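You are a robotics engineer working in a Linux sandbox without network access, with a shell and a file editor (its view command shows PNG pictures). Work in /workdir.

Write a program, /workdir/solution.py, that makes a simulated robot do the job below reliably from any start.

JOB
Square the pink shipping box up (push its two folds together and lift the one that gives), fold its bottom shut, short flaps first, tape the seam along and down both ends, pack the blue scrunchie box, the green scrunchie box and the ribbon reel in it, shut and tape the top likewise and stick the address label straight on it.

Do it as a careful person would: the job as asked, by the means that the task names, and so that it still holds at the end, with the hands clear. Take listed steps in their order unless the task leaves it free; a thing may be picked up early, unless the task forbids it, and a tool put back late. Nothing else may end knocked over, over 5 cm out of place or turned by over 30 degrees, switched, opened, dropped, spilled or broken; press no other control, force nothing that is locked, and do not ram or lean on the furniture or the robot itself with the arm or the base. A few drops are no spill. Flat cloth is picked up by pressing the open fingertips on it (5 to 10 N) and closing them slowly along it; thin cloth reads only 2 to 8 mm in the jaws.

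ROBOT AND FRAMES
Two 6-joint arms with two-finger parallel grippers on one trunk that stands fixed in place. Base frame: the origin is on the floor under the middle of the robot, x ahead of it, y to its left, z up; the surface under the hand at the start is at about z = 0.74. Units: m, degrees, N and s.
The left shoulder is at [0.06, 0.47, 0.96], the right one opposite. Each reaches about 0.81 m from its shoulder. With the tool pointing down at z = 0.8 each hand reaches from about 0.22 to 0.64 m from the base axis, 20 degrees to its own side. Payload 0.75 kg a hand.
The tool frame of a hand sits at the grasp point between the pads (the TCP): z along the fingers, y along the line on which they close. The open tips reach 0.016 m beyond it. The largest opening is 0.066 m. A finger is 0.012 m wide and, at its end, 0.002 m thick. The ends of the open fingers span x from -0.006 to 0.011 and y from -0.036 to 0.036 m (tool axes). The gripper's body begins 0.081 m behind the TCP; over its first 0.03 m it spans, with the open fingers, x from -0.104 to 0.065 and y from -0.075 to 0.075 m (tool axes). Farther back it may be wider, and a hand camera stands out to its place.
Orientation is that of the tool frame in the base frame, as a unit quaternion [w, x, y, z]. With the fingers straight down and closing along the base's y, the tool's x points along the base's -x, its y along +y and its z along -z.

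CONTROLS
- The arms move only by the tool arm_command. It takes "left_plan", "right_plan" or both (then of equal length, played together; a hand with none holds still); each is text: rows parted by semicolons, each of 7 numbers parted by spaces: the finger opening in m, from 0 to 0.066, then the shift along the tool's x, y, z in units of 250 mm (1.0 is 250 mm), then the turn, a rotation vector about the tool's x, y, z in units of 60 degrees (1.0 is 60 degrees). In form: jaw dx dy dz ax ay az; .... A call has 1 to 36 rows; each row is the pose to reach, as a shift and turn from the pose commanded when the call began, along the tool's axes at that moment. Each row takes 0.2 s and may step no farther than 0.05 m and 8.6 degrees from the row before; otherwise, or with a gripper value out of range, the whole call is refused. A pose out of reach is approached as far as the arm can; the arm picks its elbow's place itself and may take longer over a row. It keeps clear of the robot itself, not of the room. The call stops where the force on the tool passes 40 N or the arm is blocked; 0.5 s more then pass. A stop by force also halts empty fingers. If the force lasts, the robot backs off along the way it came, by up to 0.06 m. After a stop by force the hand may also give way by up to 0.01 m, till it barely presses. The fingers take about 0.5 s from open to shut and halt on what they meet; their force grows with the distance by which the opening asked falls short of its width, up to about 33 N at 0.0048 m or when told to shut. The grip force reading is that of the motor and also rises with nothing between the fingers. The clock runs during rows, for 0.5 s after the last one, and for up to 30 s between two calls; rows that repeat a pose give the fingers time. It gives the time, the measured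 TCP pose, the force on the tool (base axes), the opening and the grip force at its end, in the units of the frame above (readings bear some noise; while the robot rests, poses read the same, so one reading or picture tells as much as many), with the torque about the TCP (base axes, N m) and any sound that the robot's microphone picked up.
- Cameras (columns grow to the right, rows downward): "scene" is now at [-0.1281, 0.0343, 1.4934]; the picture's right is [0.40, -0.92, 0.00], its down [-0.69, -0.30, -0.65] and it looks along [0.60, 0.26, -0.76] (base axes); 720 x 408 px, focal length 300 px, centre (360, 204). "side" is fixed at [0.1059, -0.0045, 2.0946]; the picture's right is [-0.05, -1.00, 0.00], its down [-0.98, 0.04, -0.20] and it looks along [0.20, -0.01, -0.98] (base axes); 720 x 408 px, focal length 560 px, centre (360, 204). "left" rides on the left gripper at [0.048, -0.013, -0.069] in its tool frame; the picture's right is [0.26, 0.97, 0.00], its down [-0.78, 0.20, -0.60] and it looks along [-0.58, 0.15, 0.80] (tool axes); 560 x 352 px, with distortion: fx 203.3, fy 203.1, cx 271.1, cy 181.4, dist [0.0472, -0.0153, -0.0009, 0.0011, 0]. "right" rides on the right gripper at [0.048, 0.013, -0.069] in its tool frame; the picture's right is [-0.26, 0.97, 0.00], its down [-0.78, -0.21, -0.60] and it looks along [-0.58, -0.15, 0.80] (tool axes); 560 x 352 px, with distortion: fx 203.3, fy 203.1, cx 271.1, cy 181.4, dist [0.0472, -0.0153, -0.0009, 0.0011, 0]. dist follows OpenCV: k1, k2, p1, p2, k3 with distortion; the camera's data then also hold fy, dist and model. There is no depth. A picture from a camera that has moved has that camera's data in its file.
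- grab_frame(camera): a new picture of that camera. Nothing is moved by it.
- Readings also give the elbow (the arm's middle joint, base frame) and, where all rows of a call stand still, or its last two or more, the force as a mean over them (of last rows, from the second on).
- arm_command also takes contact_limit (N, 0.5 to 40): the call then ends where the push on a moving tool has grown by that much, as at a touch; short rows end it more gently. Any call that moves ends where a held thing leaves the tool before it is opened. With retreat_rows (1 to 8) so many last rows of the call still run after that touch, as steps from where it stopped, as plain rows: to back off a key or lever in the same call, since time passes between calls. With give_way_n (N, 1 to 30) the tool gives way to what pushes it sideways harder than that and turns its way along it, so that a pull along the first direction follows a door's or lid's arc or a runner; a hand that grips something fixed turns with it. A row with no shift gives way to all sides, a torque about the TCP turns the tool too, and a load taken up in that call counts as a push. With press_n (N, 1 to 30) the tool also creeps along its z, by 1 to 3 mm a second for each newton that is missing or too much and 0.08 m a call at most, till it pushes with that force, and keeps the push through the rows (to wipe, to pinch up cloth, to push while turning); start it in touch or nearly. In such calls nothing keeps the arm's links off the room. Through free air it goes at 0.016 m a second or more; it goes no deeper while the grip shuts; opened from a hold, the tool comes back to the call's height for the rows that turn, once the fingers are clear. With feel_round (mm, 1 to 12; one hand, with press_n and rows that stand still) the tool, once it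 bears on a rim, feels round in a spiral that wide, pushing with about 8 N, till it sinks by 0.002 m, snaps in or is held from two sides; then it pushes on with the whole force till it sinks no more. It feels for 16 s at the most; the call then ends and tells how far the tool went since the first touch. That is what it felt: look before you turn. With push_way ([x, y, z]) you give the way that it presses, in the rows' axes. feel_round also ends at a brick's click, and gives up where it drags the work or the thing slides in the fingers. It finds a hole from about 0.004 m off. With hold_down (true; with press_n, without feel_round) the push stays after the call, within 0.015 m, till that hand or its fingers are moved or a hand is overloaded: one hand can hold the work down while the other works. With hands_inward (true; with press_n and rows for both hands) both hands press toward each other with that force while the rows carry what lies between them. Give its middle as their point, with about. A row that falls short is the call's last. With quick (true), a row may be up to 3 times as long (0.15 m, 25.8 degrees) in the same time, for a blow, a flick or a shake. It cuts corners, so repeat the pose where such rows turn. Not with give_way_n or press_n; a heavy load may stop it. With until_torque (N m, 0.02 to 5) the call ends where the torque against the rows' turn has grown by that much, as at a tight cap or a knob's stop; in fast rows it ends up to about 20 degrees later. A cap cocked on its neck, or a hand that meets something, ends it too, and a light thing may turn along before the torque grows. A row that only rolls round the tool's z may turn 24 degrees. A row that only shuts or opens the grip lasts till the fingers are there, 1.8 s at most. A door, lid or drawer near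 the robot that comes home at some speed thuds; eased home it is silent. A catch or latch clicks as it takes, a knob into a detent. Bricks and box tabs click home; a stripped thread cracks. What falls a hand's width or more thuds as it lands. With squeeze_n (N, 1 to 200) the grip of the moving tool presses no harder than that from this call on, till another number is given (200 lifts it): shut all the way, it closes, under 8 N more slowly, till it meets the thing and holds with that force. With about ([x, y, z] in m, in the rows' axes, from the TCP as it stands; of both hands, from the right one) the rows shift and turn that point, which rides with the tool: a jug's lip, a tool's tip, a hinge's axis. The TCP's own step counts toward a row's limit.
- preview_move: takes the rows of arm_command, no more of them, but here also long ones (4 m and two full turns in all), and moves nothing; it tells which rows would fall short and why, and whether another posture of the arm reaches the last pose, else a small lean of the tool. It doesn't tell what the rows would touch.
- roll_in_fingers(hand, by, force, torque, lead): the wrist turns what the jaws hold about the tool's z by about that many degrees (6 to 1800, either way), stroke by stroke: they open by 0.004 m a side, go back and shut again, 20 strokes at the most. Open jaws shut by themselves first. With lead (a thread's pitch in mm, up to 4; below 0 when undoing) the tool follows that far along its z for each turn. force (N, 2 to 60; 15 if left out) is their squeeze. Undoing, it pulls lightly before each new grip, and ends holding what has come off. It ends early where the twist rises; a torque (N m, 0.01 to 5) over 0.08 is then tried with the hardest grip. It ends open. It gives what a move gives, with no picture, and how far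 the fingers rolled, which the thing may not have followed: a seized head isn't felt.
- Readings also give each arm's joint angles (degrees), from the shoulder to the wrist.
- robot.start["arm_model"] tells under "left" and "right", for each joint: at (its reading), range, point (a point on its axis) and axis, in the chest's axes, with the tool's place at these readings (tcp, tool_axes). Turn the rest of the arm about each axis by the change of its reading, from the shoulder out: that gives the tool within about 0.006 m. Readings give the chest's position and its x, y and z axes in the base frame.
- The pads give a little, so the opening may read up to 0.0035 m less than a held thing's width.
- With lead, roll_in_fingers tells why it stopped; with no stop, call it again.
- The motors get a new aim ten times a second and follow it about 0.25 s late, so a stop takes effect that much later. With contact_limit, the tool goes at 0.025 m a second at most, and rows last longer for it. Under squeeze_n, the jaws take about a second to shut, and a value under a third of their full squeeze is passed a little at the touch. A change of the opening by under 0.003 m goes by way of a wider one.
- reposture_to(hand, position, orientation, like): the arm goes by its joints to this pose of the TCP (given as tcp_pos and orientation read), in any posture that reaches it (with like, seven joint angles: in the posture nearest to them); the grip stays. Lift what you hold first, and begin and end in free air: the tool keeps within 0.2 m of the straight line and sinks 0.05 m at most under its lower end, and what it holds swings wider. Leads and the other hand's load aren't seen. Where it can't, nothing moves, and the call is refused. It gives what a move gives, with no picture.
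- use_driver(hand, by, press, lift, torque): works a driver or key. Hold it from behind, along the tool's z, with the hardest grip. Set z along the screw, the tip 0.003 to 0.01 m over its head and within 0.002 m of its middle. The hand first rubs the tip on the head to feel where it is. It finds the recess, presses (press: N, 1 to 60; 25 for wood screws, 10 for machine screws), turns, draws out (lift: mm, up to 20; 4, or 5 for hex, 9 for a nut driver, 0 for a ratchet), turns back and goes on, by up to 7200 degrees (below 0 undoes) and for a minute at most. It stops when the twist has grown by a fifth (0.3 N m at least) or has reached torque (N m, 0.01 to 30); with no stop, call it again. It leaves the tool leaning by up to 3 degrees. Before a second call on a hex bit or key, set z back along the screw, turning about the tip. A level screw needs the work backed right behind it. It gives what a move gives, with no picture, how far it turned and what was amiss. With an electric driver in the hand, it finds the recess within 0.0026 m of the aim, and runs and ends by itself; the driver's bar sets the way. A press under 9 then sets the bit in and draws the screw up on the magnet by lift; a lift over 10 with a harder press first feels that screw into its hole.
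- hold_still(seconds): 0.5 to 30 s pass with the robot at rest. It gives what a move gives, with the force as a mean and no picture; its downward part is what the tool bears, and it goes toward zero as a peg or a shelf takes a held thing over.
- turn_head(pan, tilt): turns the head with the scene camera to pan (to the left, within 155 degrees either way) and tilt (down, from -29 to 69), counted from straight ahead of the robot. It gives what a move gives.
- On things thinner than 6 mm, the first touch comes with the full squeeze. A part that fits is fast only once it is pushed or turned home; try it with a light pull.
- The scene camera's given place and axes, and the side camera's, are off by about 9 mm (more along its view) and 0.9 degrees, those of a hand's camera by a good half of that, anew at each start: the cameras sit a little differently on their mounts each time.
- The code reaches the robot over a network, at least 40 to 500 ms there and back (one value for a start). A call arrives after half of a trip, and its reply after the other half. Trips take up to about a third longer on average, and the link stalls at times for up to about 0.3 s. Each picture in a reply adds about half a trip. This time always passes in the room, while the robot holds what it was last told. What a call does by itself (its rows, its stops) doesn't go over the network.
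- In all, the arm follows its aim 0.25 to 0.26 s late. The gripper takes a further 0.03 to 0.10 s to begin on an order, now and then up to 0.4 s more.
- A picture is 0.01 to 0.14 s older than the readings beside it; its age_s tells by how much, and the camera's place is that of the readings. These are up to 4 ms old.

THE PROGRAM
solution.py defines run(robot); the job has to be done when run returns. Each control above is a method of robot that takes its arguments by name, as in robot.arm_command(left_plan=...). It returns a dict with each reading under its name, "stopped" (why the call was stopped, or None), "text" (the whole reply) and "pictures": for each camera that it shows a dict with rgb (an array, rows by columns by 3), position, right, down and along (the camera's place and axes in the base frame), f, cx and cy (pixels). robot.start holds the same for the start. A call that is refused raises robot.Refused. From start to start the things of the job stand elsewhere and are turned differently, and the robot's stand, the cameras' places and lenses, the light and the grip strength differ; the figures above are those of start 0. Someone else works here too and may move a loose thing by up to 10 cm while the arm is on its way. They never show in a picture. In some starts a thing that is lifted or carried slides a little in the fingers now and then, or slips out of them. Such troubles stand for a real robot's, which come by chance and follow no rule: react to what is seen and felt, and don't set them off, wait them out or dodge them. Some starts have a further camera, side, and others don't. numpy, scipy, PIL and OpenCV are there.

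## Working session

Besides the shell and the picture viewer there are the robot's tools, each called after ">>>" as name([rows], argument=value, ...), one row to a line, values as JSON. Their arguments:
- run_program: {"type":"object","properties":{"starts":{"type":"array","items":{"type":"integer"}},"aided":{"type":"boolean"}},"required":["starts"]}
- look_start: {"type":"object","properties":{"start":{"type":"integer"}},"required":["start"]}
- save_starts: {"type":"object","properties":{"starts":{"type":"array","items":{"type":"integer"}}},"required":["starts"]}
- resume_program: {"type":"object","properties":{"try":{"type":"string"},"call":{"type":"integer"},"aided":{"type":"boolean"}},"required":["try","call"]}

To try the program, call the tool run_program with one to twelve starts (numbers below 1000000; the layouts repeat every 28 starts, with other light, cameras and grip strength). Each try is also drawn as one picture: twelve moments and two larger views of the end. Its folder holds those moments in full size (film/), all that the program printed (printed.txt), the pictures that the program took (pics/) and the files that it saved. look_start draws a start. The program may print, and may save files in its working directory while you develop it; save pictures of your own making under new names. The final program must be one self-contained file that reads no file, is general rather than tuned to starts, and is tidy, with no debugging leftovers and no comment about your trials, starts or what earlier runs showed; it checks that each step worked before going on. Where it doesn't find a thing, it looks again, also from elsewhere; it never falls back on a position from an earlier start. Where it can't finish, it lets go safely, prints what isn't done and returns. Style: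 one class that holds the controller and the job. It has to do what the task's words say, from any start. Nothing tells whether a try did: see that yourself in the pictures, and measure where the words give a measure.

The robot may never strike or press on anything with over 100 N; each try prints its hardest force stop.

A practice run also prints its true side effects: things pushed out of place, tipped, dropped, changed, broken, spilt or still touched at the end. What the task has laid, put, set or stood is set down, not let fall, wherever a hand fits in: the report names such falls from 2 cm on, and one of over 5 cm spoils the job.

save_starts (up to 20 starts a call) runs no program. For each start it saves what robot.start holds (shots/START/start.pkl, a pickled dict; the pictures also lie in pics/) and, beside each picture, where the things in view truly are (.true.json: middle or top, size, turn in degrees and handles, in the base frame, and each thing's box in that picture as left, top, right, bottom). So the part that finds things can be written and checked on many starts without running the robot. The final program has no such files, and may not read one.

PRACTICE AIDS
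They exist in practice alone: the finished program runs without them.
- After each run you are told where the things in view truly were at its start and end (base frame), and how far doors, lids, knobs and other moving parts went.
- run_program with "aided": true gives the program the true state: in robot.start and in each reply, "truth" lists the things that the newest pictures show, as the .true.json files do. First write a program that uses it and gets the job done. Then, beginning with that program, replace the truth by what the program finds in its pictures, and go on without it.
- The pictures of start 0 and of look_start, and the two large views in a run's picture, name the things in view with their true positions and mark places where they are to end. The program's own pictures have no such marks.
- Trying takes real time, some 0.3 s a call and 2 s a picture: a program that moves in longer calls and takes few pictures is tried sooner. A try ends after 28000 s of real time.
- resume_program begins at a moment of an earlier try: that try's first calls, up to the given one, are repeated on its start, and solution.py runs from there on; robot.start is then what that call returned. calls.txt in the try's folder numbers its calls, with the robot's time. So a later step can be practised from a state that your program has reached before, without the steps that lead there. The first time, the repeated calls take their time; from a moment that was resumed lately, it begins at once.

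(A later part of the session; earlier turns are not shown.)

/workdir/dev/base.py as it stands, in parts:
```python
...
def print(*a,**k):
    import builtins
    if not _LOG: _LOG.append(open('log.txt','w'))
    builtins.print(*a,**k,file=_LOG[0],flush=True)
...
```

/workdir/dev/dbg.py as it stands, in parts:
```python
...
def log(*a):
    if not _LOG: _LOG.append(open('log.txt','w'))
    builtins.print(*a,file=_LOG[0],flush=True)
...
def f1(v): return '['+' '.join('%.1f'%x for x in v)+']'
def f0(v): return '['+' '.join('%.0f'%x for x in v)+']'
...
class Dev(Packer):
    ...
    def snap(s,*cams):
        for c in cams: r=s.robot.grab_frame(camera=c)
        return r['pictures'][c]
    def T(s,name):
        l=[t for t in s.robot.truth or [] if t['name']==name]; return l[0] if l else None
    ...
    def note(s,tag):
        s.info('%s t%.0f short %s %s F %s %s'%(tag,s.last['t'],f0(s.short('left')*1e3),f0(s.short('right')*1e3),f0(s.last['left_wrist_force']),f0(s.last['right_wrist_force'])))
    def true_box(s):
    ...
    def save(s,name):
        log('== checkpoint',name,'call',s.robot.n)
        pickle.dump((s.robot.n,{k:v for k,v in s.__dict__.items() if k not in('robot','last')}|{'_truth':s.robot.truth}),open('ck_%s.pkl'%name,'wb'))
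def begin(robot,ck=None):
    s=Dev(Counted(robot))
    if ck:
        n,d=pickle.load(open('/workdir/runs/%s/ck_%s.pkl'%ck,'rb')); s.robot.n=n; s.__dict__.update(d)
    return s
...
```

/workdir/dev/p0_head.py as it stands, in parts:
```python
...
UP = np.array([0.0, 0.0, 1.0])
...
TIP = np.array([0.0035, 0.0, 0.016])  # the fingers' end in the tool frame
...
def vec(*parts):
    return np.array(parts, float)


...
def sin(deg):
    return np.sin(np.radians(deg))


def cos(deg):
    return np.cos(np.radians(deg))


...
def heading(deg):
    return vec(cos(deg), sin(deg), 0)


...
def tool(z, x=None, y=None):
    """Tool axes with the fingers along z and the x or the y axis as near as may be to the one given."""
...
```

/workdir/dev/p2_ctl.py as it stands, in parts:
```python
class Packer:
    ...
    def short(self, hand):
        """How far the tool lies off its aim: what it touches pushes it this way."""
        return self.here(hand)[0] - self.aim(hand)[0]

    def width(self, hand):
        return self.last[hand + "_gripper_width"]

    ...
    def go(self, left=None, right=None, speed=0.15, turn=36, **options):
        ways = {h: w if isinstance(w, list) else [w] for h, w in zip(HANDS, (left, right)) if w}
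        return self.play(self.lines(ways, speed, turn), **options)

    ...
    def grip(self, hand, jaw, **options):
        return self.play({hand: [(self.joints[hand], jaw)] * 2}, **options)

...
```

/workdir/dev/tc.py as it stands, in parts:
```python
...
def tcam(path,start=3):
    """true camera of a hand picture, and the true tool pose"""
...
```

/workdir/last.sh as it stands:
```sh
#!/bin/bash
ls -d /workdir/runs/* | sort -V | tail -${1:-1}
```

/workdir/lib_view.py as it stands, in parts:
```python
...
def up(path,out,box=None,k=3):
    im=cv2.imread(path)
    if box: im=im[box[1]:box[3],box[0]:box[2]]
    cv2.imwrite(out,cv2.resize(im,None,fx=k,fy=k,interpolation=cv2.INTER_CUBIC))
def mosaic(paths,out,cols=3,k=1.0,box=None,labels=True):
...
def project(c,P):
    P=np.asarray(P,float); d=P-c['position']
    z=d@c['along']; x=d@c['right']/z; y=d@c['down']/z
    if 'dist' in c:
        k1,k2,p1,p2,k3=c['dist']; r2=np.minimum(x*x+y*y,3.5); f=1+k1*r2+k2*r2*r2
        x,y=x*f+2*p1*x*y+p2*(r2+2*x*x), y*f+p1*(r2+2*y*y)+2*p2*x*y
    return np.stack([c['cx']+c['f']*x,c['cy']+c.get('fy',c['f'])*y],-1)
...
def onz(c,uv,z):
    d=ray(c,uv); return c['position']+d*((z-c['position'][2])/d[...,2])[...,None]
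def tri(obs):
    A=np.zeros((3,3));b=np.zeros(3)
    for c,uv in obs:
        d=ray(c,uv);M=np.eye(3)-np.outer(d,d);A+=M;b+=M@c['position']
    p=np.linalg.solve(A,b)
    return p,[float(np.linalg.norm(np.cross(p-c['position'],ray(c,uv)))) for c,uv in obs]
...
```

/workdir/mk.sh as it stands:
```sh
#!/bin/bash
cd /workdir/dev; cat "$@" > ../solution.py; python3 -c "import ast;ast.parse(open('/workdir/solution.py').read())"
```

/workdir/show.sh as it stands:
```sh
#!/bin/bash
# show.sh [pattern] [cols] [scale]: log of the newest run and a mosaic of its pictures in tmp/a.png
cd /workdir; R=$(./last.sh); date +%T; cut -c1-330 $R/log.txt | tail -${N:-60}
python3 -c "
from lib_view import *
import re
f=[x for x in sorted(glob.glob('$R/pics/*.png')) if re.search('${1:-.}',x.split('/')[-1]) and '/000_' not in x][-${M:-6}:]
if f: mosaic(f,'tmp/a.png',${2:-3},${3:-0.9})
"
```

```bash
cd /workdir; ls pics start0 start0/pics runs/051_start3 runs/051_start3/pics; cat runs/051_start3/log.txt | cut -c1-300; python3 -c "
import json
for t in json.load(open('shots/3/pics/000_side.true.json'))['things']: print(t)
" | cut -c1-700; ls tmp | head -80
```

```text
pics:

runs/051_start3:
calls.txt
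ck_b.pkl
film
film.png
log.txt
pics
printed.txt
solution.py

runs/051_start3/pics:
354_side.json
354_side.png
355_left.json
355_left.png
360_left.json
360_left.png
363_left.json
363_left.png
366_left.json
366_left.png
369_left.json
369_left.png
373_left.json
373_left.png
374_scene.json
374_scene.png
375_left.json
375_left.png

start0:
pics

start0/pics:
000_left.json
000_left.png
000_right.json
000_right.png
000_scene.json
000_scene.png
000_side.json
000_side.png
#289 t573 l [0.561 0.200 0.822] e [-0.3 0.0 1.0] [-0.3 -0.1 -0.1] F [-8 6 5] w20.0 q [45 47 94 75 -54 50]
#290 t574 l [0.561 0.200 0.822] e [1.3 -0.2 3.9] [0.0 -0.4 0.1] F [-12 9 8] w0.0 q [45 47 94 76 -54 49]
    gripped ([0.596, 0.204, 0.819], -77.0, 0, [0.815, 0.822]) ([0.647, 0.216, 0.777], 0)
#291 t576 l [0.566 0.201 0.832] e [-2.4 -0.8 -1.2] [-0.2 0.2 0.1] F [-3 1 -6] w0.0 q [44 43 93 86 -47 38]
    0 ([0.596, 0.204, 0.82], -77.0, 0, [0.815, 0.825]) ([0.647, 0.216, 0.777], 0)
#292 t577 l [0.572 0.202 0.839] e [-6.2 -1.9 -6.0] [-0.2 0.8 0.1] F [-12 3 -7] w0.0 q [42 41 90 101 -42 23]
    1 ([0.596, 0.204, 0.822], -77.0, 0, [0.815, 0.828]) ([0.647, 0.216, 0.777], 0)
#294 t579 l [0.576 0.203 0.847] e [-8.3 -2.3 -11.0] [-0.0 1.2 0.2] F [-11 1 -8] w0.0 q [41 40 87 114 -40 9]
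    2 ([0.596, 0.204, 0.822], -77.0, 0, [0.815, 0.83]) ([0.647, 0.216, 0.777], 0)
#295 t580 l [0.580 0.204 0.854] e [-10.7 -3.0 -16.0] [0.0 2.2 0.2] F [-10 3 -10] w0.1 q [40 40 84 123 -41 0]
    3 ([0.596, 0.204, 0.824], -77.0, 1, [0.816, 0.832]) ([0.648, 0.216, 0.778], 1)
#297 t582 l [0.584 0.205 0.861] e [-10.1 -3.1 -16.5] [0.0 2.2 0.3] F [-10 -0 -11] w0.0 q [39 40 83 124 -41 -2]
    4 ([0.601, 0.205, 0.829], -77.0, 4, [0.82, 0.838]) ([0.65, 0.216, 0.781], 4)
#298 t584 l [0.588 0.206 0.868] e [-9.0 -2.5 -16.7] [-0.1 2.2 0.2] F [-7 -1 -12] w0.0 q [39 40 82 125 -42 -4]
    5 ([0.606, 0.206, 0.835], -77.0, 7, [0.825, 0.845]) ([0.652, 0.217, 0.784], 7)
#300 t586 l [0.592 0.207 0.875] e [-8.6 -2.4 -18.1] [-0.1 2.3 0.2] F [-4 -0 -14] w0.0 q [38 39 81 126 -42 -5]
    6 ([0.61, 0.207, 0.839], -77.0, 10, [0.828, 0.851]) ([0.655, 0.217, 0.787], 10)
#301 t587 l [0.596 0.208 0.882] e [-7.3 -1.9 -19.4] [-0.1 2.4 0.2] F [-1 -1 -16] w0.0 q [38 39 80 128 -42 -7]
    7 ([0.615, 0.208, 0.844], -77.0, 13, [0.832, 0.856]) ([0.657, 0.218, 0.79], 13)
#303 t589 l [0.600 0.208 0.889] e [-7.0 -0.7 -21.4] [0.2 2.2 0.3] F [1 0 -18] w0.0 q [37 39 79 128 -43 -9]
    8 ([0.62, 0.21, 0.848], -77.0, 16, [0.835, 0.861]) ([0.659, 0.219, 0.792], 16)
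#304 t591 l [0.600 0.208 0.902] e [-6.9 1.6 -32.1] [0.9 3.3 0.1] F [6 -4 -21] w0.0 q [37 39 78 130 -44 -11]
    9 ([0.62, 0.212, 0.85], -78.0, 17, [0.836, 0.863]) ([0.659, 0.22, 0.793], 17)
== checkpoint b call 307
{'name': 'pink shipping box', 'centre': [0.402, 0.024, 0.742], 'size': [0.21, 0.096, 0.004], 'yaw': -85.0, 'tilt': 0, 'foot_top_z': [0.74, 0.743]}
{'name': 'scrunchie box', 'centre': [0.341, 0.204, 0.757], 'size': [0.105, 0.052, 0.034], 'yaw': -80.0, 'tilt': 0, 'foot_top_z': [0.74, 0.774], 'box': [302, 287, 350, 338]}
{'name': 'pink shipping box inside', 'top': [0.36, 0.02, 0.818], 'size': [0.198, 0.138], 'yaw': -85.0}
{'name': 'scrunchie box', 'centre': [0.426, 0.267, 0.757], 'size': [0.105, 0.052, 0.034], 'yaw': -85.0, 'tilt': 0, 'foot_top_z': [0.74, 0.774], 'box': [276, 283, 308, 311]}
{'name': 'ribbon reel', 'centre': [0.524, 0.184, 0.753], 'size': [0.054, 0.054, 0.027], 'yaw': -153.0, 'tilt': 0, 'foot_top_z': [0.74, 0.767], 'box': [275, 236, 299, 259]}
{'name': 'address label', 'centre': [0.596, 0.204, 0.816], 'size': [0.076, 0.06, 0.0], 'yaw': -77.0, 'tilt': 0, 'foot_top_z': [0.815, 0.816], 'box': [238, 203, 279, 242]}
{'name': 'pink shipping box left bottom flap', 'centre': [0.317, 0.047, 0.748], 'handles': [[0.289, 0.021, 0.749]], 'moves': 'turns', 'axis': [0.08, -1.0, 0.03], 'pivot': [0.355, 0.05, 0.748], 'now': 0.0, 'shut_open': [90.0, 0.0], 'box': [353, 247, 419, 312]}
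{'name': 'pink shipping box front bottom flap', 'centre': [0.316, 0.017, 0.742], 'handles': [[0.283, 0.048, 0.742]], 'moves': 'turns', 'axis': [-0.08, 1.0, 0.0], 'pivot': [0.354, 0.02, 0.742], 'now': 0.0, 'shut_open': [90.0, 0.0], 'box': [354, 247, 437, 314]}
{'name': 'pink shipping box back bottom flap', 'centre': [0.328, -0.133, 0.751], 'handles': [[0.301, -0.169, 0.751]], 'moves': 'turns', 'axis': [0.08, -1.0, 0.0], 'pivot': [0.366, -0.13, 0.751], 'now': 0.0, 'shut_open': [90.0, 0.0], 'box': [399, 208, 480, 269]}
{'name': 'pink shipping box left wall', 'centre': [0.399, 0.054, 0.748], 'moves': 'turns', 'axis': [-1.0, -0.08, 0.0], 'pivot': [0.405, -0.021, 0.749], 'now': 2.0, 'shut_open': [90.0, 0.0], 'box': [326, 221, 397, 290]}
{'name': 'pink shipping box back wall', 'centre': [0.414, -0.126, 0.751], 'moves': 'turns', 'axis': [-1.0, -0.08, 0.0], 'pivot': [0.423, -0.23, 0.749], 'now': 178.0, 'shut_open': [90.0, 0.0], 'box': [370, 165, 432, 248]}
{'name': 'pink shipping box left top flap', 'centre': [0.481, 0.06, 0.748], 'handles': [[0.511, 0.063, 0.748]], 'moves': 'turns', 'axis': [-0.08, 1.0, -0.03], 'pivot': [0.443, 0.057, 0.748], 'now': 0.0, 'shut_open': [90.0, 0.0], 'box': [306, 201, 371, 261]}
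{'name': 'pink shipping box front top flap', 'centre': [0.488, 0.031, 0.742], 'handles': [[0.517, 0.033, 0.742]], 'moves': 'turns', 'axis': [0.08, -1.0, 0.0], 'pivot': [0.45, 0.028, 0.742], 'now': 0.0, 'shut_open': [90.0, 0.0], 'box': [305, 199, 371, 245]}
{'name': 'pink shipping box back top flap', 'centre': [0.5, -0.119, 0.751], 'handles': [[0.53, -0.116, 0.751]], 'moves': 'turns', 'axis': [-0.08, 1.0, 0.0], 'pivot': [0.462, -0.122, 0.751], 'now': 0.0, 'shut_open': [90.0, 0.0], 'box': [350, 147, 429, 219]}
{'name': 'label feeder', 'centre': [0.647, 0.216, 0.777], 'size': [0.12, 0.118, 0.075], 'yaw': -77.0, 'tilt': 0, 'foot_top_z': [0.74, 0.815], 'box': [206, 178, 278, 249]}
{'name': 'yellow rag', 'centre': [0.543, 0.608, 0.863], 'corners': [[0.628, 0.538, 0.866], [0.611, 0.694, 0.863], [0.454, 0.68, 0.863], [0.472, 0.523, 0.863]], 'top_z': 0.866, 'own_corners': [[0.454, 0.68, 0.863], [0.472, 0.523, 0.863], [0.628, 0.538, 0.866], [0.611, 0.694, 0.863]], 'lies_open': 1.0, 'box': [55, 298, 162, 408]}
a.png
b.png
c.png
calfit.pkl
ck_a.pkl
ck_b.pkl
ck_c.pkl
ck_d.pkl
ck_e.pkl
ck_f.pkl
ck_g.pkl
ck_h.pkl
ck_i.pkl
ck_w.pkl
log.txt
```

```bash
cd /workdir; python3 -c "
from lib_view import *
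import glob
mosaic(['runs/051_start3/pics/%s.png'%n for n in ('355_left','360_left','363_left','373_left')],'tmp/a.png',2,1.6)
"
```

```text
(no output)
```

View /workdir/tmp/a.png

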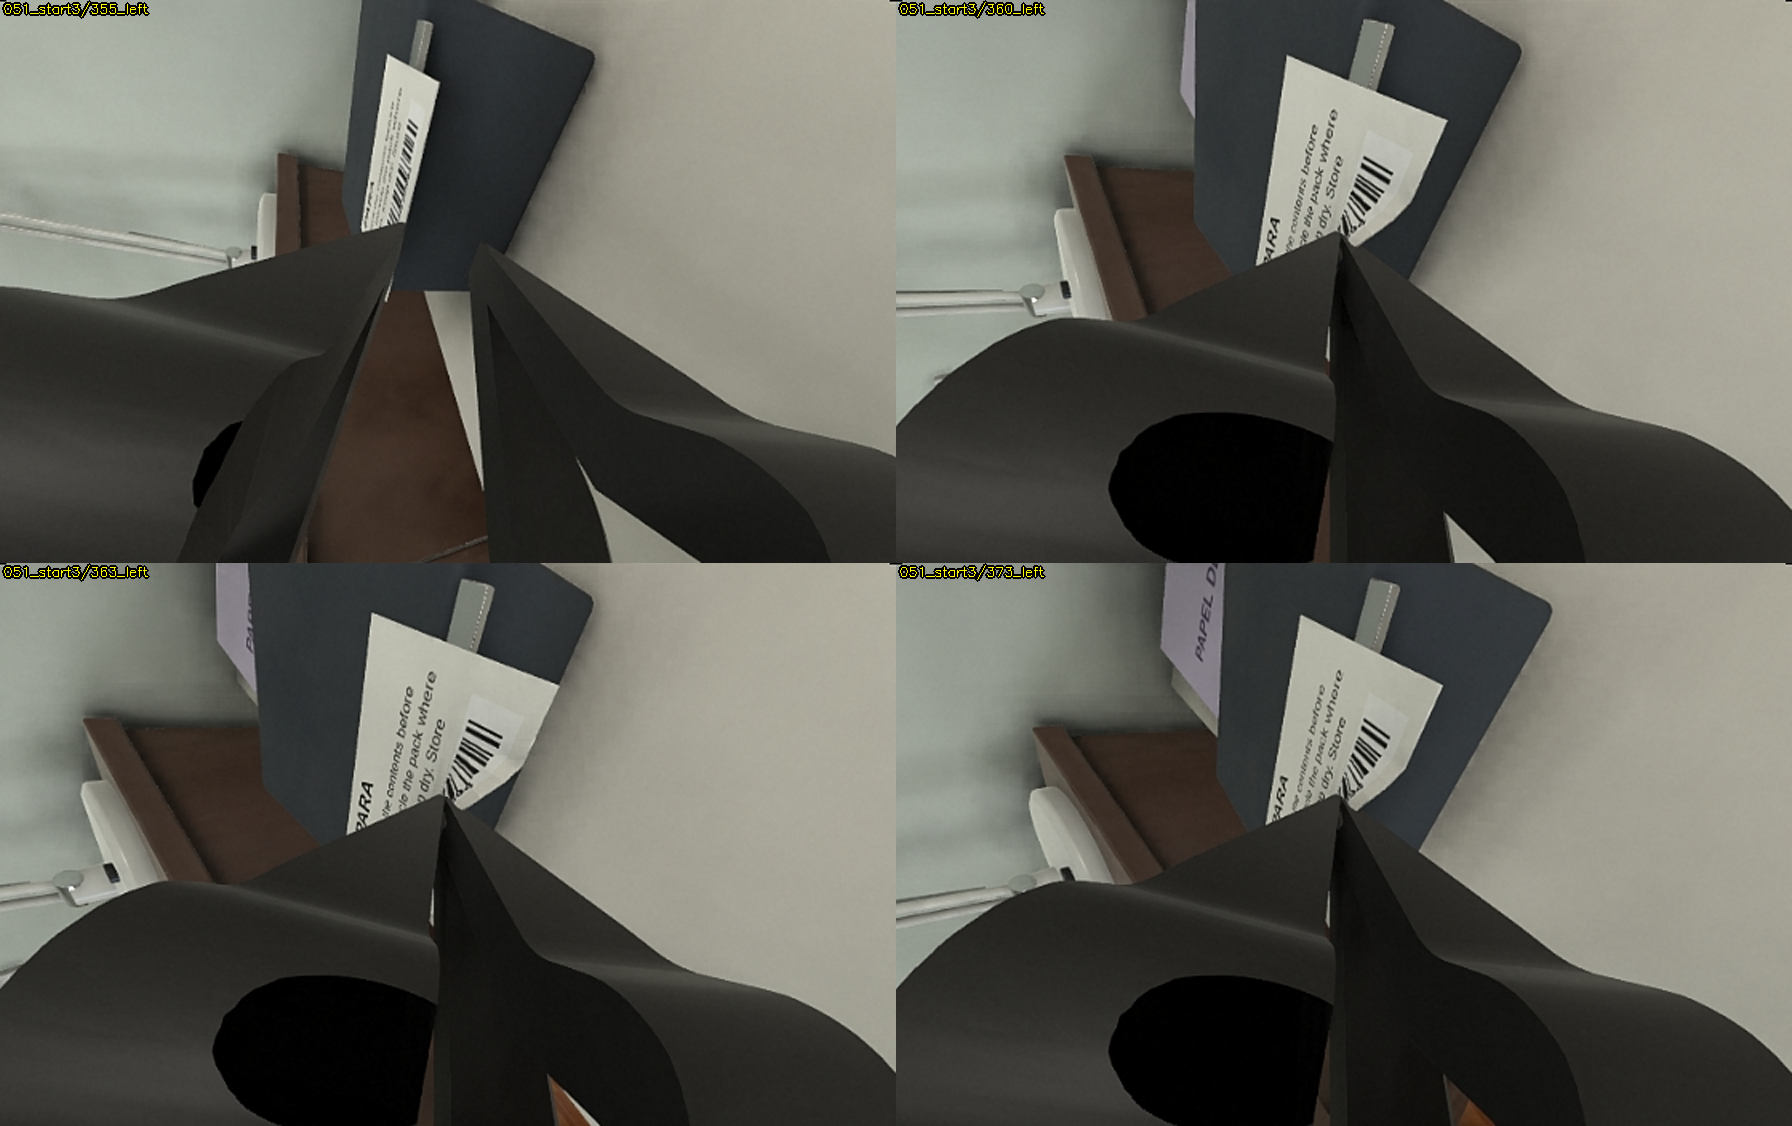

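```bash
cd /workdir; cat dev/tc.py; cat lib_view.py | head -70; cat runs/050_start3/log.txt | cut -c1-260; ls runs/050_start3/pics | grep png; cat runs/051_start3/printed.txt | head -30
```

```text
import sys; sys.path.insert(0,'/workdir')
from lib_view import *
exec(open('/workdir/dev/p0_head.py').read())
np.set_printoptions(precision=4,suppress=True,linewidth=150)
CAL={3:{'left':vec(-0.96,-0.69,0.72,1.71,-0.2,0.3,-4.57,1.45,12.08,0.47,0.01,-0.13),'right':vec(-1.51,-0.27,-0.1,2.56,1.24,-1.05,-5.64,1.27,3.26,0,-0.48,0.61)}}
def tcam(path,start=3):
    """true camera of a hand picture, and the true tool pose"""
    c=cam(path); h='left' if path.endswith('left.png') else 'right'; x=CAL[start][h]; m=MIRROR[h]
    B=np.column_stack([unit(vec(-0.26*m,0.966,0)),unit(vec(-0.776,-0.208*m,-0.596)),unit(vec(-0.576,-0.154*m,0.803))])
    R=np.column_stack([c['right'],c['down'],c['along']])@np.linalg.inv(B); U,_,Vt=np.linalg.svd(R); R=U@Vt
    o=vec(0.048,0.013*m,-0.069); p=c['position']-R@o
    q=inverse(h,p,R); p2,R2=forward(h,q+x[:6]); T=R2@turned(x[9:12])@R.T
    for k in('right','down','along'): c[k]=T@c[k]
    c['position']=p2+R2@(o+x[6:9]*1e-3); c['tool']=(p2,R2)
    return c
import numpy as np, cv2, pickle, json, glob, os
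def up(path,out,box=None,k=3):
    im=cv2.imread(path)
    if box: im=im[box[1]:box[3],box[0]:box[2]]
    cv2.imwrite(out,cv2.resize(im,None,fx=k,fy=k,interpolation=cv2.INTER_CUBIC))
def mosaic(paths,out,cols=3,k=1.0,box=None,labels=True):
    ims=[]
    for p in paths:
        im=cv2.imread(p)
        if box: im=im[box[1]:box[3],box[0]:box[2]]
        im=cv2.resize(im,None,fx=k,fy=k,interpolation=cv2.INTER_CUBIC if k>1 else cv2.INTER_AREA)
        if labels:
            t='/'.join(p.split('/')[-3:]).replace('/pics','').replace('.png','')
            cv2.putText(im,t,(3,13),0,0.45,(0,0,0),3);cv2.putText(im,t,(3,13),0,0.45,(0,255,255),1)
        ims.append(im)
    h=max(i.shape[0] for i in ims);w=max(i.shape[1] for i in ims)
    rows=(len(ims)+cols-1)//cols
    M=np.zeros((rows*h,cols*w,3),np.uint8)
    for n,i in enumerate(ims): M[n//cols*h:n//cols*h+i.shape[0],n%cols*w:n%cols*w+i.shape[1]]=i
    cv2.imwrite(out,M)
def cam(path):
    c=json.load(open(path.replace('.png','.json')))
    for k in('position','right','down','along'): c[k]=np.array(c[k],float)
    c['bgr']=cv2.imread(path); c['rgb']=c['bgr'][...,::-1].copy()
    return c
def project(c,P):
    P=np.asarray(P,float); d=P-c['position']
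    z=d@c['along']; x=d@c['right']/z; y=d@c['down']/z
    if 'dist' in c:
        k1,k2,p1,p2,k3=c['dist']; r2=np.minimum(x*x+y*y,3.5); f=1+k1*r2+k2*r2*r2
        x,y=x*f+2*p1*x*y+p2*(r2+2*x*x), y*f+p1*(r2+2*y*y)+2*p2*x*y
    return np.stack([c['cx']+c['f']*x,c['cy']+c.get('fy',c['f'])*y],-1)
def ray(c,uv):
    uv=np.asarray(uv,float)
    x=(uv[...,0]-c['cx'])/c['f']; y=(uv[...,1]-c['cy'])/c.get('fy',c['f'])
    if 'dist' in c:
        k1,k2,p1,p2,k3=c['dist']; x0,y0=x,y
        for _ in range(10):
            r2=x*x+y*y; f=1+k1*r2+k2*r2*r2
            x,y=(x0-2*p1*x*y-p2*(r2+2*x*x))/f,(y0-p1*(r2+2*y*y)-2*p2*x*y)/f
    d=x[...,None]*c['right']+y[...,None]*c['down']+c['along']
    return d/np.linalg.norm(d,axis=-1,keepdims=True)
def onz(c,uv,z):
    d=ray(c,uv); return c['position']+d*((z-c['position'][2])/d[...,2])[...,None]
def tri(obs):
    A=np.zeros((3,3));b=np.zeros(3)
    for c,uv in obs:
        d=ray(c,uv);M=np.eye(3)-np.outer(d,d);A+=M;b+=M@c['position']
    p=np.linalg.solve(A,b)
    return p,[float(np.linalg.norm(np.cross(p-c['position'],ray(c,uv)))) for c,uv in obs]
def topview(c,z,xr,yr,res=0.001,grid=0.05):
    xs=np.arange(xr[1],xr[0],-res); ys=np.arange(yr[1],yr[0],-res)
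    X,Y=np.meshgrid(xs,ys,indexing='ij'); P=np.stack([X,Y,np.full_like(X,z)],-1)
    uv=project(c,P).astype(np.float32); uv[((P-c['position'])@c['along'])<0.01]=-10
    im=cv2.remap(c['bgr'],uv[...,0],uv[...,1],cv2.INTER_CUBIC)
    if grid:
        o=im.copy()
        for x in np.arange(np.ceil(xr[0]/grid)*grid,xr[1],grid):
            r=int(round((xr[1]-x)/res)); cv2.line(o,(0,r),(o.shape[1],r),(255,255,0),1); cv2.putText(im,'%.2f'%x,(0,r-2),0,0.4,(255,0,0),1)
        for y in np.arange(np.ceil(yr[0]/grid)*grid,yr[1],grid):
            r=int(round((yr[1]-y)/res)); cv2.line(o,(r,0),(r,o.shape[0]),(255,255,0),1); cv2.putText(im,'%.2f'%y,(r+2,12),0,0.4,(255,0,0),1)
        im=cv2.addWeighted(im,0.7,o,0.3,0)
    return im
#278 t560 r [0.420 -0.446 1.046] e [-0.6 -1.8 -3.0] [-0.6 0.6 -0.1] F [0 -1 -3] w49.7 q [-0 -28 146 -61 -12 50]
#279 t563 r [0.414 -0.287 0.920] e [-0.6 -2.0 1.2] [-0.5 0.1 -0.5] F [-9 -4 -1] w49.7 q [17 15 102 23 69 -108]
#281 t565 l [0.354 -0.008 0.959] e [1.6 -2.9 1.6] [-0.4 -0.2 -0.0] F [9 -10 -0] w0.0 q [47 29 79 47 57 -84]
#282 t567 l [0.270 0.022 0.920] e [0.3 -1.3 2.1] [-0.1 -0.1 -0.1] F [6 -11 -2] w0.0 q [66 17 99 -2 40 -0]
#284 t571 l [0.488 0.183 0.909] e [-0.9 0.4 -1.1] [-0.2 0.4 0.2] F [0 -2 2] w0.0 q [54 30 105 87 -59 41]
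#285 t572 l [0.522 0.191 0.821] e [1.7 -0.6 1.7] [-0.5 -0.3 0.1] F [-6 6 5] w20.0 q [50 45 99 77 -57 53]
== checkpoint a call 287
#288 t575 l [0.561 0.200 0.821] e [-0.5 -0.4 0.4] [-0.2 -0.0 -0.2] F [-8 7 5] w20.0 q [46 47 94 75 -54 49]
#290 t577 l [0.561 0.200 0.821] e [1.5 -0.7 4.6] [-0.1 -0.5 -0.2] F [-13 7 11] w0.0 q [45 47 94 75 -54 49]
gripped {'name': 'address label', 'centre': [0.596, 0.204, 0.819], 'size': [0.076, 0.06, 0.0], 'yaw': -77.0, 'tilt': 0, 'foot_top_z': [0.815, 0.822]}
#293 t580 l [0.542 0.195 0.821] e [7.6 6.3 5.3] [0.5 -0.3 0.6] F [20 -6 -9] w0.1 q [47 46 96 76 -56 50]
20 {'name': 'address label', 'centre': [0.584, 0.205, 0.819], 'size': [0.076, 0.06, 0.0], 'yaw': -80.0, 'tilt': 0, 'foot_top_z': [0.815, 0.822]}
#295 t582 l [0.503 0.186 0.831] e [5.2 11.0 -4.4] [0.7 0.5 1.0] F [18 -8 -13] w0.0 q [51 43 102 79 -59 52]
60 {'name': 'address label', 'centre': [0.542, 0.201, 0.819], 'size': [0.076, 0.06, 0.0], 'yaw': -80.0, 'tilt': 0, 'foot_top_z': [0.815, 0.823]}
#298 t585 l [0.464 0.177 0.891] e [10.6 15.8 -63.6] [1.9 3.2 1.5] F [-9 5 2] w0.1 q [55 40 106 85 -60 50]
   >> stopped in row 7 (left hand): the force on the tool passed its limit at 40 N (the readings are from after the stop); the commanded pose is now the measured one
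up {'name': 'address label', 'centre': [0.508, 0.197, 0.819], 'size': [0.076, 0.06, 0.0], 'yaw': -80.0, 'tilt': 0, 'foot_top_z': [0.815, 0.824]}
== checkpoint b call 301
342_side.png
345_right.png
348_left.png
351_left.png
352_side.png
354_left.png
356_left.png
357_side.png
359_side.png
361_side.png
362_left.png
364_side.png
365_left.png
366_scene.png
```

```bash
cd /workdir; python3 -c "
from lib_view import *
mosaic(['runs/050_start3/pics/%s.png'%n for n in ('348_left','351_left','354_left','356_left','362_left','365_left')],'tmp/a.png',3,2.4,box=(170,0,420,230))
"
```

```text
(no output)
```

View /workdir/tmp/a.png

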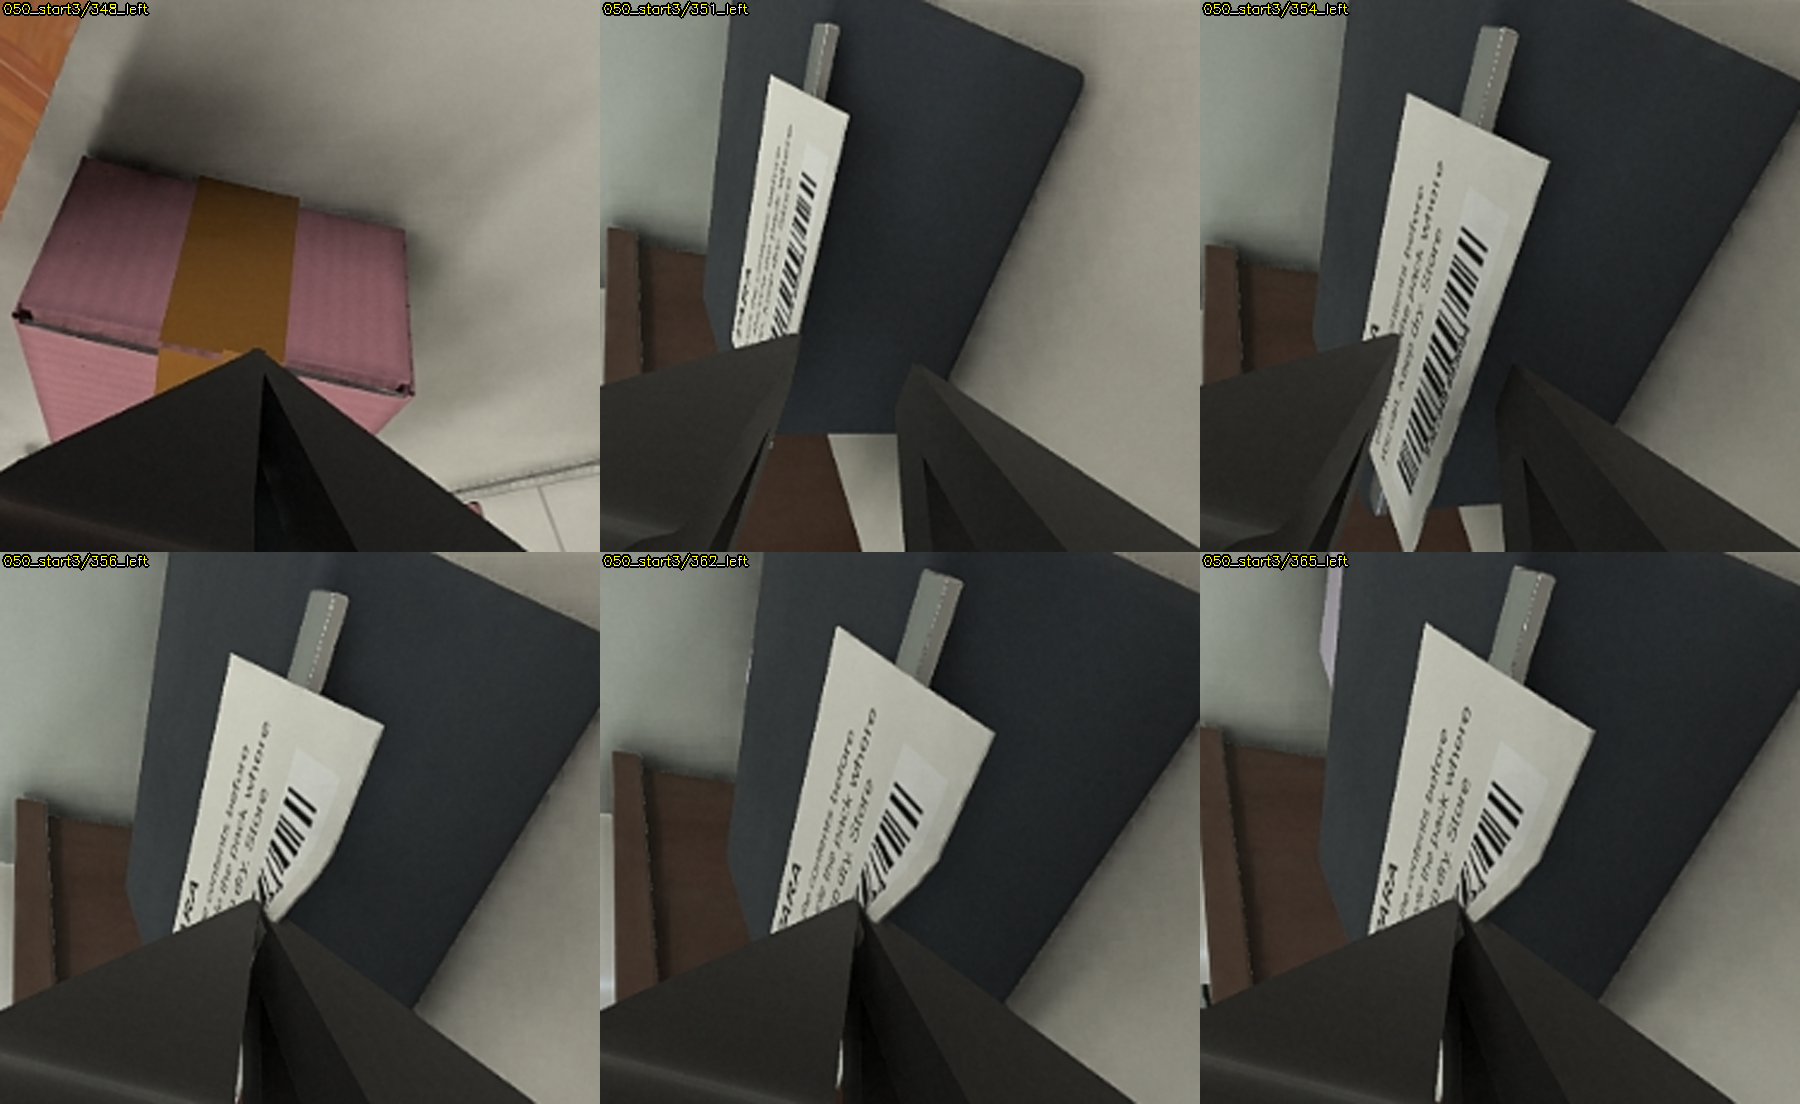

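```bash
cd /workdir; cat > tmp/t.py <<'E'
exec(open('/workdir/dev/tc.py').read())
D='runs/050_start3/pics/'
a,b,c=[tcam(D+n+'_left.png') for n in('351','354','356')]
L=vec(.596,.204,.816); f=heading(13); A=heading(103)
loc=lambda p:np.round(1e3*vec((p-L)@f,(p-L)@A,p[2]-L[2]),1)
def P(x,y,i): return (170+(x-600*(i%3))/2.4,(y-552*(i//3))/2.4)
for nm,pa,pb,pc in(('rear',(772,75),(1408,94),(232,654)),('front',(848,117),(1549,160),(383,724)),('barend',(838,27),(1517,33),(347,597)),('barend2',(816,24),(1484,28),(312,592))):
    p,e=tri([(a,P(*pa,1)),(b,P(*pb,2)),(c,P(*pc,3))]); print(nm,loc(p),np.round(np.array(e)*1e3,1), loc(onz(b,P(*pb,2),.8157)))
for k in(a,b,c):
    p,R=k['tool']; print('tip',loc(p+R@TIP),project(k,p+R@vec(.009,0,.016)))
for nm,q in(('kink',(338,850)),('mid',(275,922))): print(nm,loc(onz(c,P(*q,3),.8157)))
print('rr',loc(onz(b,P(1370,445,2),.8157)),'fr',loc(onz(b,P(1410,556,2),.8157)))
im=b['bgr']; 
E
python3 tmp/t.py; python3 -c "
from lib_view import *
up('runs/050_start3/pics/354_left.png','tmp/a.png',(220,0,340,250),5)
up('runs/050_start3/pics/356_left.png','tmp/b.png',(220,0,340,250),5)
cv2.imwrite('tmp/a.png',np.clip(np.hstack([cv2.imread('tmp/a.png'),cv2.imread('tmp/b.png')])*1.25,0,255))
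"
```

```text
rear [ 38.6 -34.3  -3.9] [0.2 0.2 0.1] [ 27.8 -34.6  -0.3]
front [-25.7 -34.9  -2.8] [0.2 0.1 0.1] [-29.8 -35.3  -0.3]
barend [  0.1 -47.   -6.4] [0. 0. 0.] [-12.5 -46.   -0.3]
barend2 [  6.9 -46.5  -3.8] [0.1 0.1 0.1] [ -1.7 -46.   -0.3]
tip [-59.3  -1.4  -0.9] [278.0442 145.488 ]
tip [-21.9  -0.5  -1. ] [278.0366 145.4861]
tip [-19.9  -0.6   3.1] [278.0391 145.483 ]
kink [-30.3 -20.2  -0.3]
mid [-21.2  -3.2  -0.3]
rr [ 5.9 37.7 -0.3] fr [-29.7  37.3  -0.3][ WARN:0@0.211] global loadsave.cpp:1063 imwrite_ Unsupported depth image for selected encoder is fallbacked to CV_8U.
```

View /workdir/tmp/a.png

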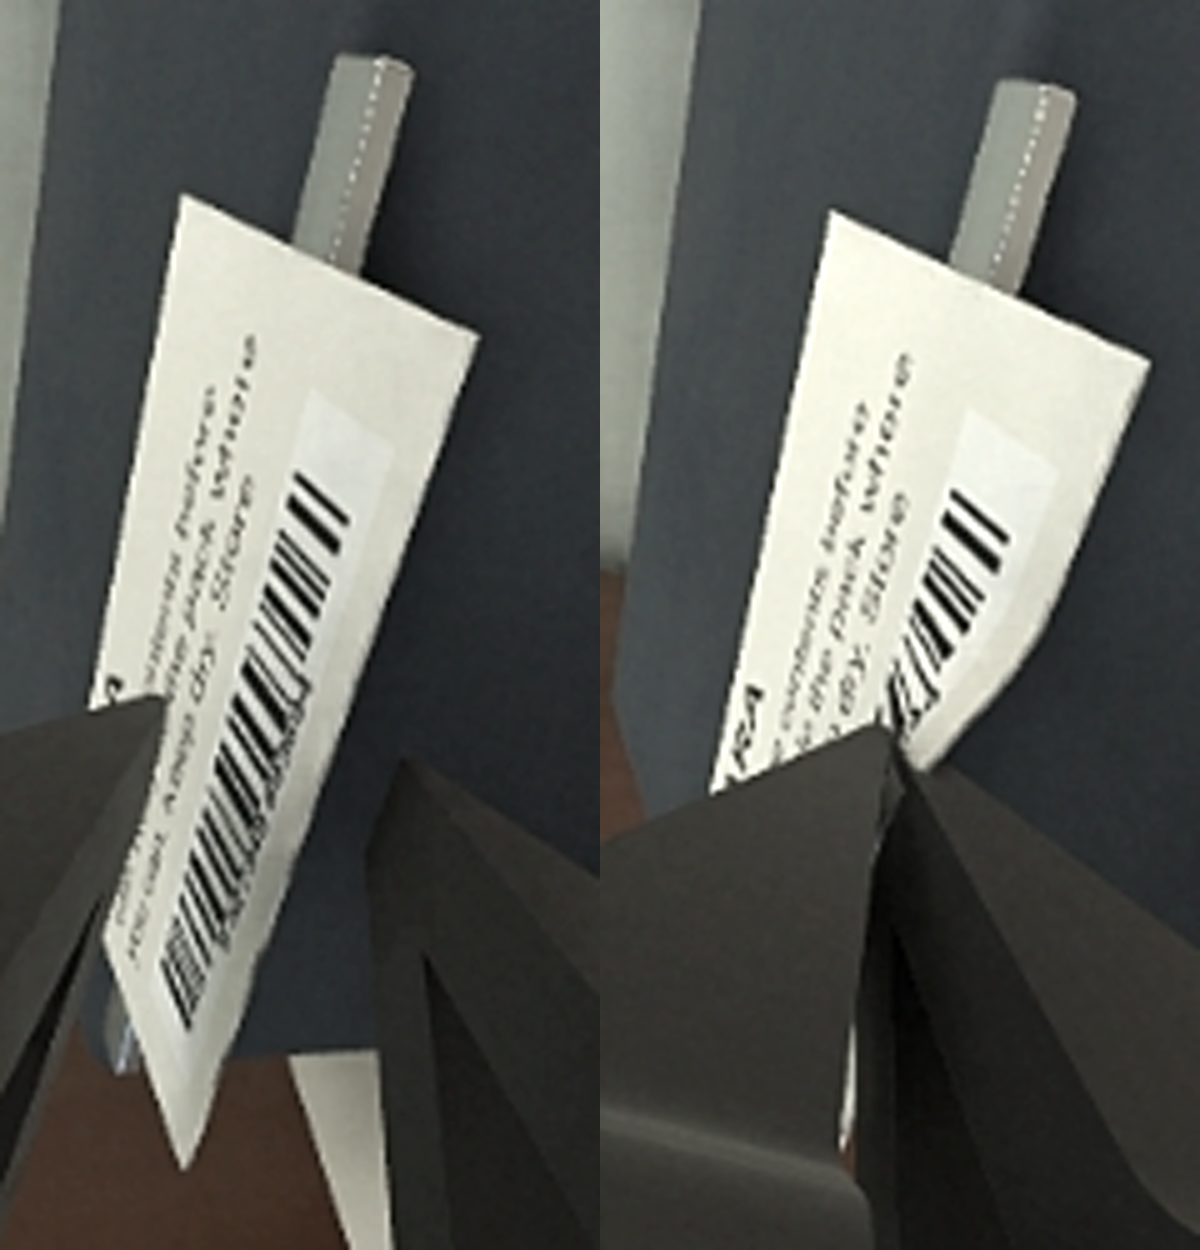

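```bash
cd /workdir/dev; cat > e28.py <<'E'
def run(robot):
    s=begin(robot,('050_start3','a')); s.verbose=False
    L=vec(.596,.204,.816); f=heading(13); a=heading(103)
    def P(fw,side,up,pitch=20):
        R=tool(f*cos(pitch)-UP*sin(pitch),x=-a); return L+fw*f+side*a+up*UP-R@TIP,R
    def rep(tag):
        t=s.T('address label'); u=s.T('label feeder'); log('   ',tag,'t%.0f'%s.last['t'],'e',f1(1e3*s.short('left')),'F',f0(s.last['left_wrist_force']),'w%.1f'%(1e3*s.width('left')),t and (t['centre'],t['yaw'],t['tilt'],t['foot_top_z']),u and (u['centre'],u['tilt']))
    s.snap('left')
    s.go(left=[(*P(-0.05,-0.028,0.015),0.0),P(-0.024,-0.028,0.012)],speed=0.05); rep('above corner')
    for up in (0.003,-0.003,-0.009,-0.015):
        s.go(left=P(-0.024,-0.028,up),speed=0.03); rep(up)
    s.snap('left')
    s.go(left=[P(-0.024,-0.028,0.012),P(-0.024,0,0.012)],speed=0.05); rep('above middle')
    for up in (0.003,-0.003,-0.009,-0.015):
        s.go(left=P(-0.024,0,up),speed=0.03); rep(up)
    s.snap('left')
    s.go(left=[P(-0.024,0,0.012),P(-0.05,0,0.012),(*P(-0.05,0,0.0,8),0.024),P(-0.011,0,0.0,8)],speed=0.05); rep('deep')
    s.snap('left')
    s.grip('left',0); rep('gripped'); s.snap('left')
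    for k,(fw,up,pitch) in enumerate(((-0.011,0.005,8),(-0.011,0.012,8),(-0.011,0.02,8),(-0.011,0,8),(-0.013,-0.01,8),(-0.016,-0.02,8),(-0.025,-0.025,8))):
        ok=s.go(left=P(fw,0,up,pitch),speed=0.03,turn=15); rep((fw,up))
        if k in(2,6) or not ok: s.snap('left')
        if not ok: break
    s.save('b')
E
../mk.sh p0_head.py p2_ctl.py p4_job.py dbg.py e28.py; python3 dry.py 050_start3 a | tail -3
```

```text
dry ok, t 21
```

>>> resume_program(try="050_start3", call=287, aided=true)

```text
start 3: the program ran to its end; ended at 601 s after 26 calls; force stops 0; side effects: order label is still touched; picture: runs/052_start3/film.png
truly, at the start (base frame, m): pink shipping box middle [0.402, 0.024, 0.742], turned -85.0 degrees; scrunchie box middle [0.341, 0.204, 0.757], turned -80.0 degrees; pink shipping box inside top [0.36, 0.02, 0.818], turned -85.0 degrees; scrunchie box middle [0.426, 0.267, 0.757], turned -85.0 degrees; ribbon reel middle [0.524, 0.184, 0.753], turned -153.0 degrees; address label middle [0.596, 0.204, 0.816], turned -77.0 degrees; pink shipping box left bottom flap middle [0.317, 0.047, 0.748], turned to 0.0 degrees (shut 90.0, open 0.0); pink shipping box front bottom flap middle [0.316, 0.017, 0.742], turned to 0.0 degrees (shut 90.0, open 0.0); pink shipping box back bottom flap middle [0.328, -0.133, 0.751], turned to 0.0 degrees (shut 90.0, open 0.0); pink shipping box left wall middle [0.399, 0.054, 0.748], turned to 2.0 degrees (shut 90.0, open 0.0); pink shipping box back wall middle [0.414, -0.126, 0.751], turned to 178.0 degrees (shut 90.0, open 0.0); pink shipping box left top flap middle [0.481, 0.06, 0.748], turned to 0.0 degrees (shut 90.0, open 0.0); pink shipping box front top flap middle [0.488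, 0.031, 0.742], turned to 0.0 degrees (shut 90.0, open 0.0); pink shipping box back top flap middle [0.5, -0.119, 0.751], turned to 0.0 degrees (shut 90.0, open 0.0); label feeder middle [0.647, 0.216, 0.777], turned -77.0 degrees; yellow rag middle [0.543, 0.608, 0.863], its own corners [[0.454, 0.68, 0.863], [0.472, 0.523, 0.863], [0.628, 0.538, 0.866], [0.611, 0.694, 0.863]], 100% lying open
truly, at the end (base frame, m): pink shipping box middle [0.42, -0.114, 0.79], turned -64.0 degrees; address label middle [0.593, 0.206, 0.816], turned -78.0 degrees; label feeder middle [0.645, 0.217, 0.777], turned -78.0 degrees; tissue paper pack middle [0.807, 0.217, 0.754], turned -94.0 degrees; red tape gun middle [0.459, -0.41, 0.769], turned 10.0 degrees; desk lamp switch middle [0.773, 0.433, 0.882], slid to -0.0 (shut 0.0, open 0.002); pink shipping box right top flap middle [0.382, -0.213, 0.834], turned to 90.0 degrees (shut 90.0, open 0.0); pink shipping box right wall middle [0.4, -0.247, 0.79], turned to 87.4 degrees (shut 90.0, open 0.0); shipping box leaflet middle [0.759, -0.101, 0.873], turned -95.0 degrees; pink shipping box back top flap middle [0.319, -0.171, 0.838], turned to 89.9 degrees (shut 90.0, open 0.0); desk lamp middle [0.701, 0.48, 1.088], turned -90.0 degrees; pink shipping box left wall middle [0.305, -0.055, 0.79], turned to 87.4 degrees (shut 90.0, open 0.0); bridge pillar middle [0.442, -0.672, 0.756], turned -90.0 degrees; small gear middle [0.367, -0.672, 0.762], turned -90.0 degrees; pink shipping box front top flap middle [0.386, -0.131, 0.838], turned to 90.3 degrees (shut 90.0, open 0.0); pink shipping box left top flap middle [0.324, -0.088, 0.834], turned to 90.0 degrees (shut 90.0, open 0.0)
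truly, parts that move: pink shipping box left bottom flap turns from 90 (shut) to 0 (open) degrees: 0 at the start, 0 to 0 on the way, 0 at the end; pink shipping box front bottom flap turns from 90 (shut) to 0 (open) degrees: 0 at the start, 0 to 0 on the way, 0 at the end; pink shipping box back bottom flap turns from 90 (shut) to 0 (open) degrees: 0 at the start, 0 to 0 on the way, 0 at the end; pink shipping box left wall turns from 90 (shut) to 0 (open) degrees: 2 at the start, 2 to 87.4 on the way, 87.4 at the end; pink shipping box back wall turns from 90 (shut) to 0 (open) degrees: 178 at the start, 178 to 178 on the way, 178 at the end; pink shipping box left top flap turns from 90 (shut) to 0 (open) degrees: 0 at the start, 0 to 90 on the way, 90 at the end; pink shipping box front top flap turns from 90 (shut) to 0 (open) degrees: 0 at the start, 0 to 90.3 on the way, 90.3 at the end; pink shipping box back top flap turns from 90 (shut) to 0 (open) degrees: 0 at the start, 0 to 89.9 on the way, 89.9 at the end
```

```bash
cd /workdir; ./show.sh left 3 1.05
```

```text
15:59:23
    above corner t573 e [-0.1 -1.2 1.3] F [-8 7 4] w0.0 ([0.596, 0.204, 0.816], -77.0, 0, [0.815, 0.816]) ([0.647, 0.216, 0.777], 0)
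    0.003 t574 e [0.6 -1.1 1.8] F [-6 8 5] w0.0 ([0.596, 0.204, 0.816], -77.0, 0, [0.815, 0.816]) ([0.647, 0.216, 0.777], 0)
    -0.003 t576 e [0.4 -0.1 1.4] F [-7 7 5] w0.0 ([0.596, 0.204, 0.812], -77.0, 0, [0.809, 0.816]) ([0.647, 0.216, 0.777], 0)
    -0.009 t577 e [0.6 -0.4 1.8] F [-8 7 5] w0.0 ([0.596, 0.204, 0.81], -77.0, 0, [0.803, 0.816]) ([0.647, 0.216, 0.777], 0)
    -0.015 t578 e [0.8 -0.1 1.6] F [-6 8 6] w0.0 ([0.596, 0.205, 0.808], -77.0, 0, [0.801, 0.816]) ([0.647, 0.216, 0.777], 0)
    above middle t581 e [-0.1 -2.0 1.2] F [6 -8 -7] w0.0 ([0.596, 0.204, 0.815], -77.0, 0, [0.814, 0.816]) ([0.647, 0.216, 0.777], 0)
    0.003 t582 e [-0.2 -0.5 0.8] F [-7 6 5] w0.0 ([0.596, 0.204, 0.815], -77.0, 0, [0.815, 0.816]) ([0.647, 0.216, 0.777], 0)
    -0.003 t583 e [0.0 -0.4 -0.2] F [-6 6 4] w0.0 ([0.596, 0.204, 0.811], -77.0, 0, [0.807, 0.816]) ([0.647, 0.216, 0.777], 0)
    -0.009 t584 e [0.2 -0.2 1.3] F [-6 7 4] w0.0 ([0.596, 0.204, 0.809], -77.0, 0, [0.803, 0.816]) ([0.647, 0.216, 0.777], 0)
    -0.015 t586 e [-0.2 0.0 0.9] F [-6 6 6] w0.0 ([0.596, 0.204, 0.816], -77.0, 0, [0.815, 0.817]) ([0.647, 0.216, 0.777], 0)
    deep t589 e [-0.1 -0.4 0.4] F [-7 6 6] w24.1 ([0.596, 0.204, 0.815], -77.0, 0, [0.815, 0.816]) ([0.647, 0.216, 0.777], 0)
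    gripped t591 e [0.3 -0.6 1.9] F [-13 10 10] w0.0 ([0.596, 0.204, 0.817], -77.0, 0, [0.815, 0.818]) ([0.647, 0.216, 0.777], 0)
    (-0.011, 0.005) t593 e [0.0 -0.4 -2.6] F [9 -8 -9] w0.0 ([0.596, 0.204, 0.817], -77.0, 0, [0.815, 0.819]) ([0.647, 0.216, 0.777], 0)
    (-0.011, 0.012) t594 e [-0.0 -0.5 -9.1] F [15 -11 -16] w0.0 ([0.596, 0.204, 0.817], -77.0, 0, [0.815, 0.819]) ([0.647, 0.216, 0.777], 0)
    (-0.011, 0.02) t595 e [-2.6 1.6 -16.9] F [15 -10 -20] w0.1 ([0.593, 0.206, 0.817], -78.0, 0, [0.815, 0.819]) ([0.645, 0.217, 0.777], 0)
    (-0.011, 0) t597 e [-2.3 1.5 2.0] F [-20 13 12] w0.0 ([0.593, 0.206, 0.817], -78.0, 0, [0.815, 0.818]) ([0.645, 0.217, 0.777], 0)
    (-0.013, -0.01) t598 e [0.0 1.8 11.5] F [-23 13 18] w0.1 ([0.593, 0.206, 0.816], -78.0, 0, [0.815, 0.818]) ([0.645, 0.217, 0.777], 0)
    (-0.016, -0.02) t600 e [3.1 2.4 21.0] F [-24 18 24] w0.1 ([0.593, 0.206, 0.816], -78.0, 0, [0.815, 0.817]) ([0.645, 0.217, 0.777], 0)
    (-0.025, -0.025) t601 e [11.4 4.5 26.3] F [10 0 16] w0.1 ([0.593, 0.206, 0.816], -78.0, 0, [0.815, 0.817]) ([0.645, 0.217, 0.777], 0)
== checkpoint b call 313
```

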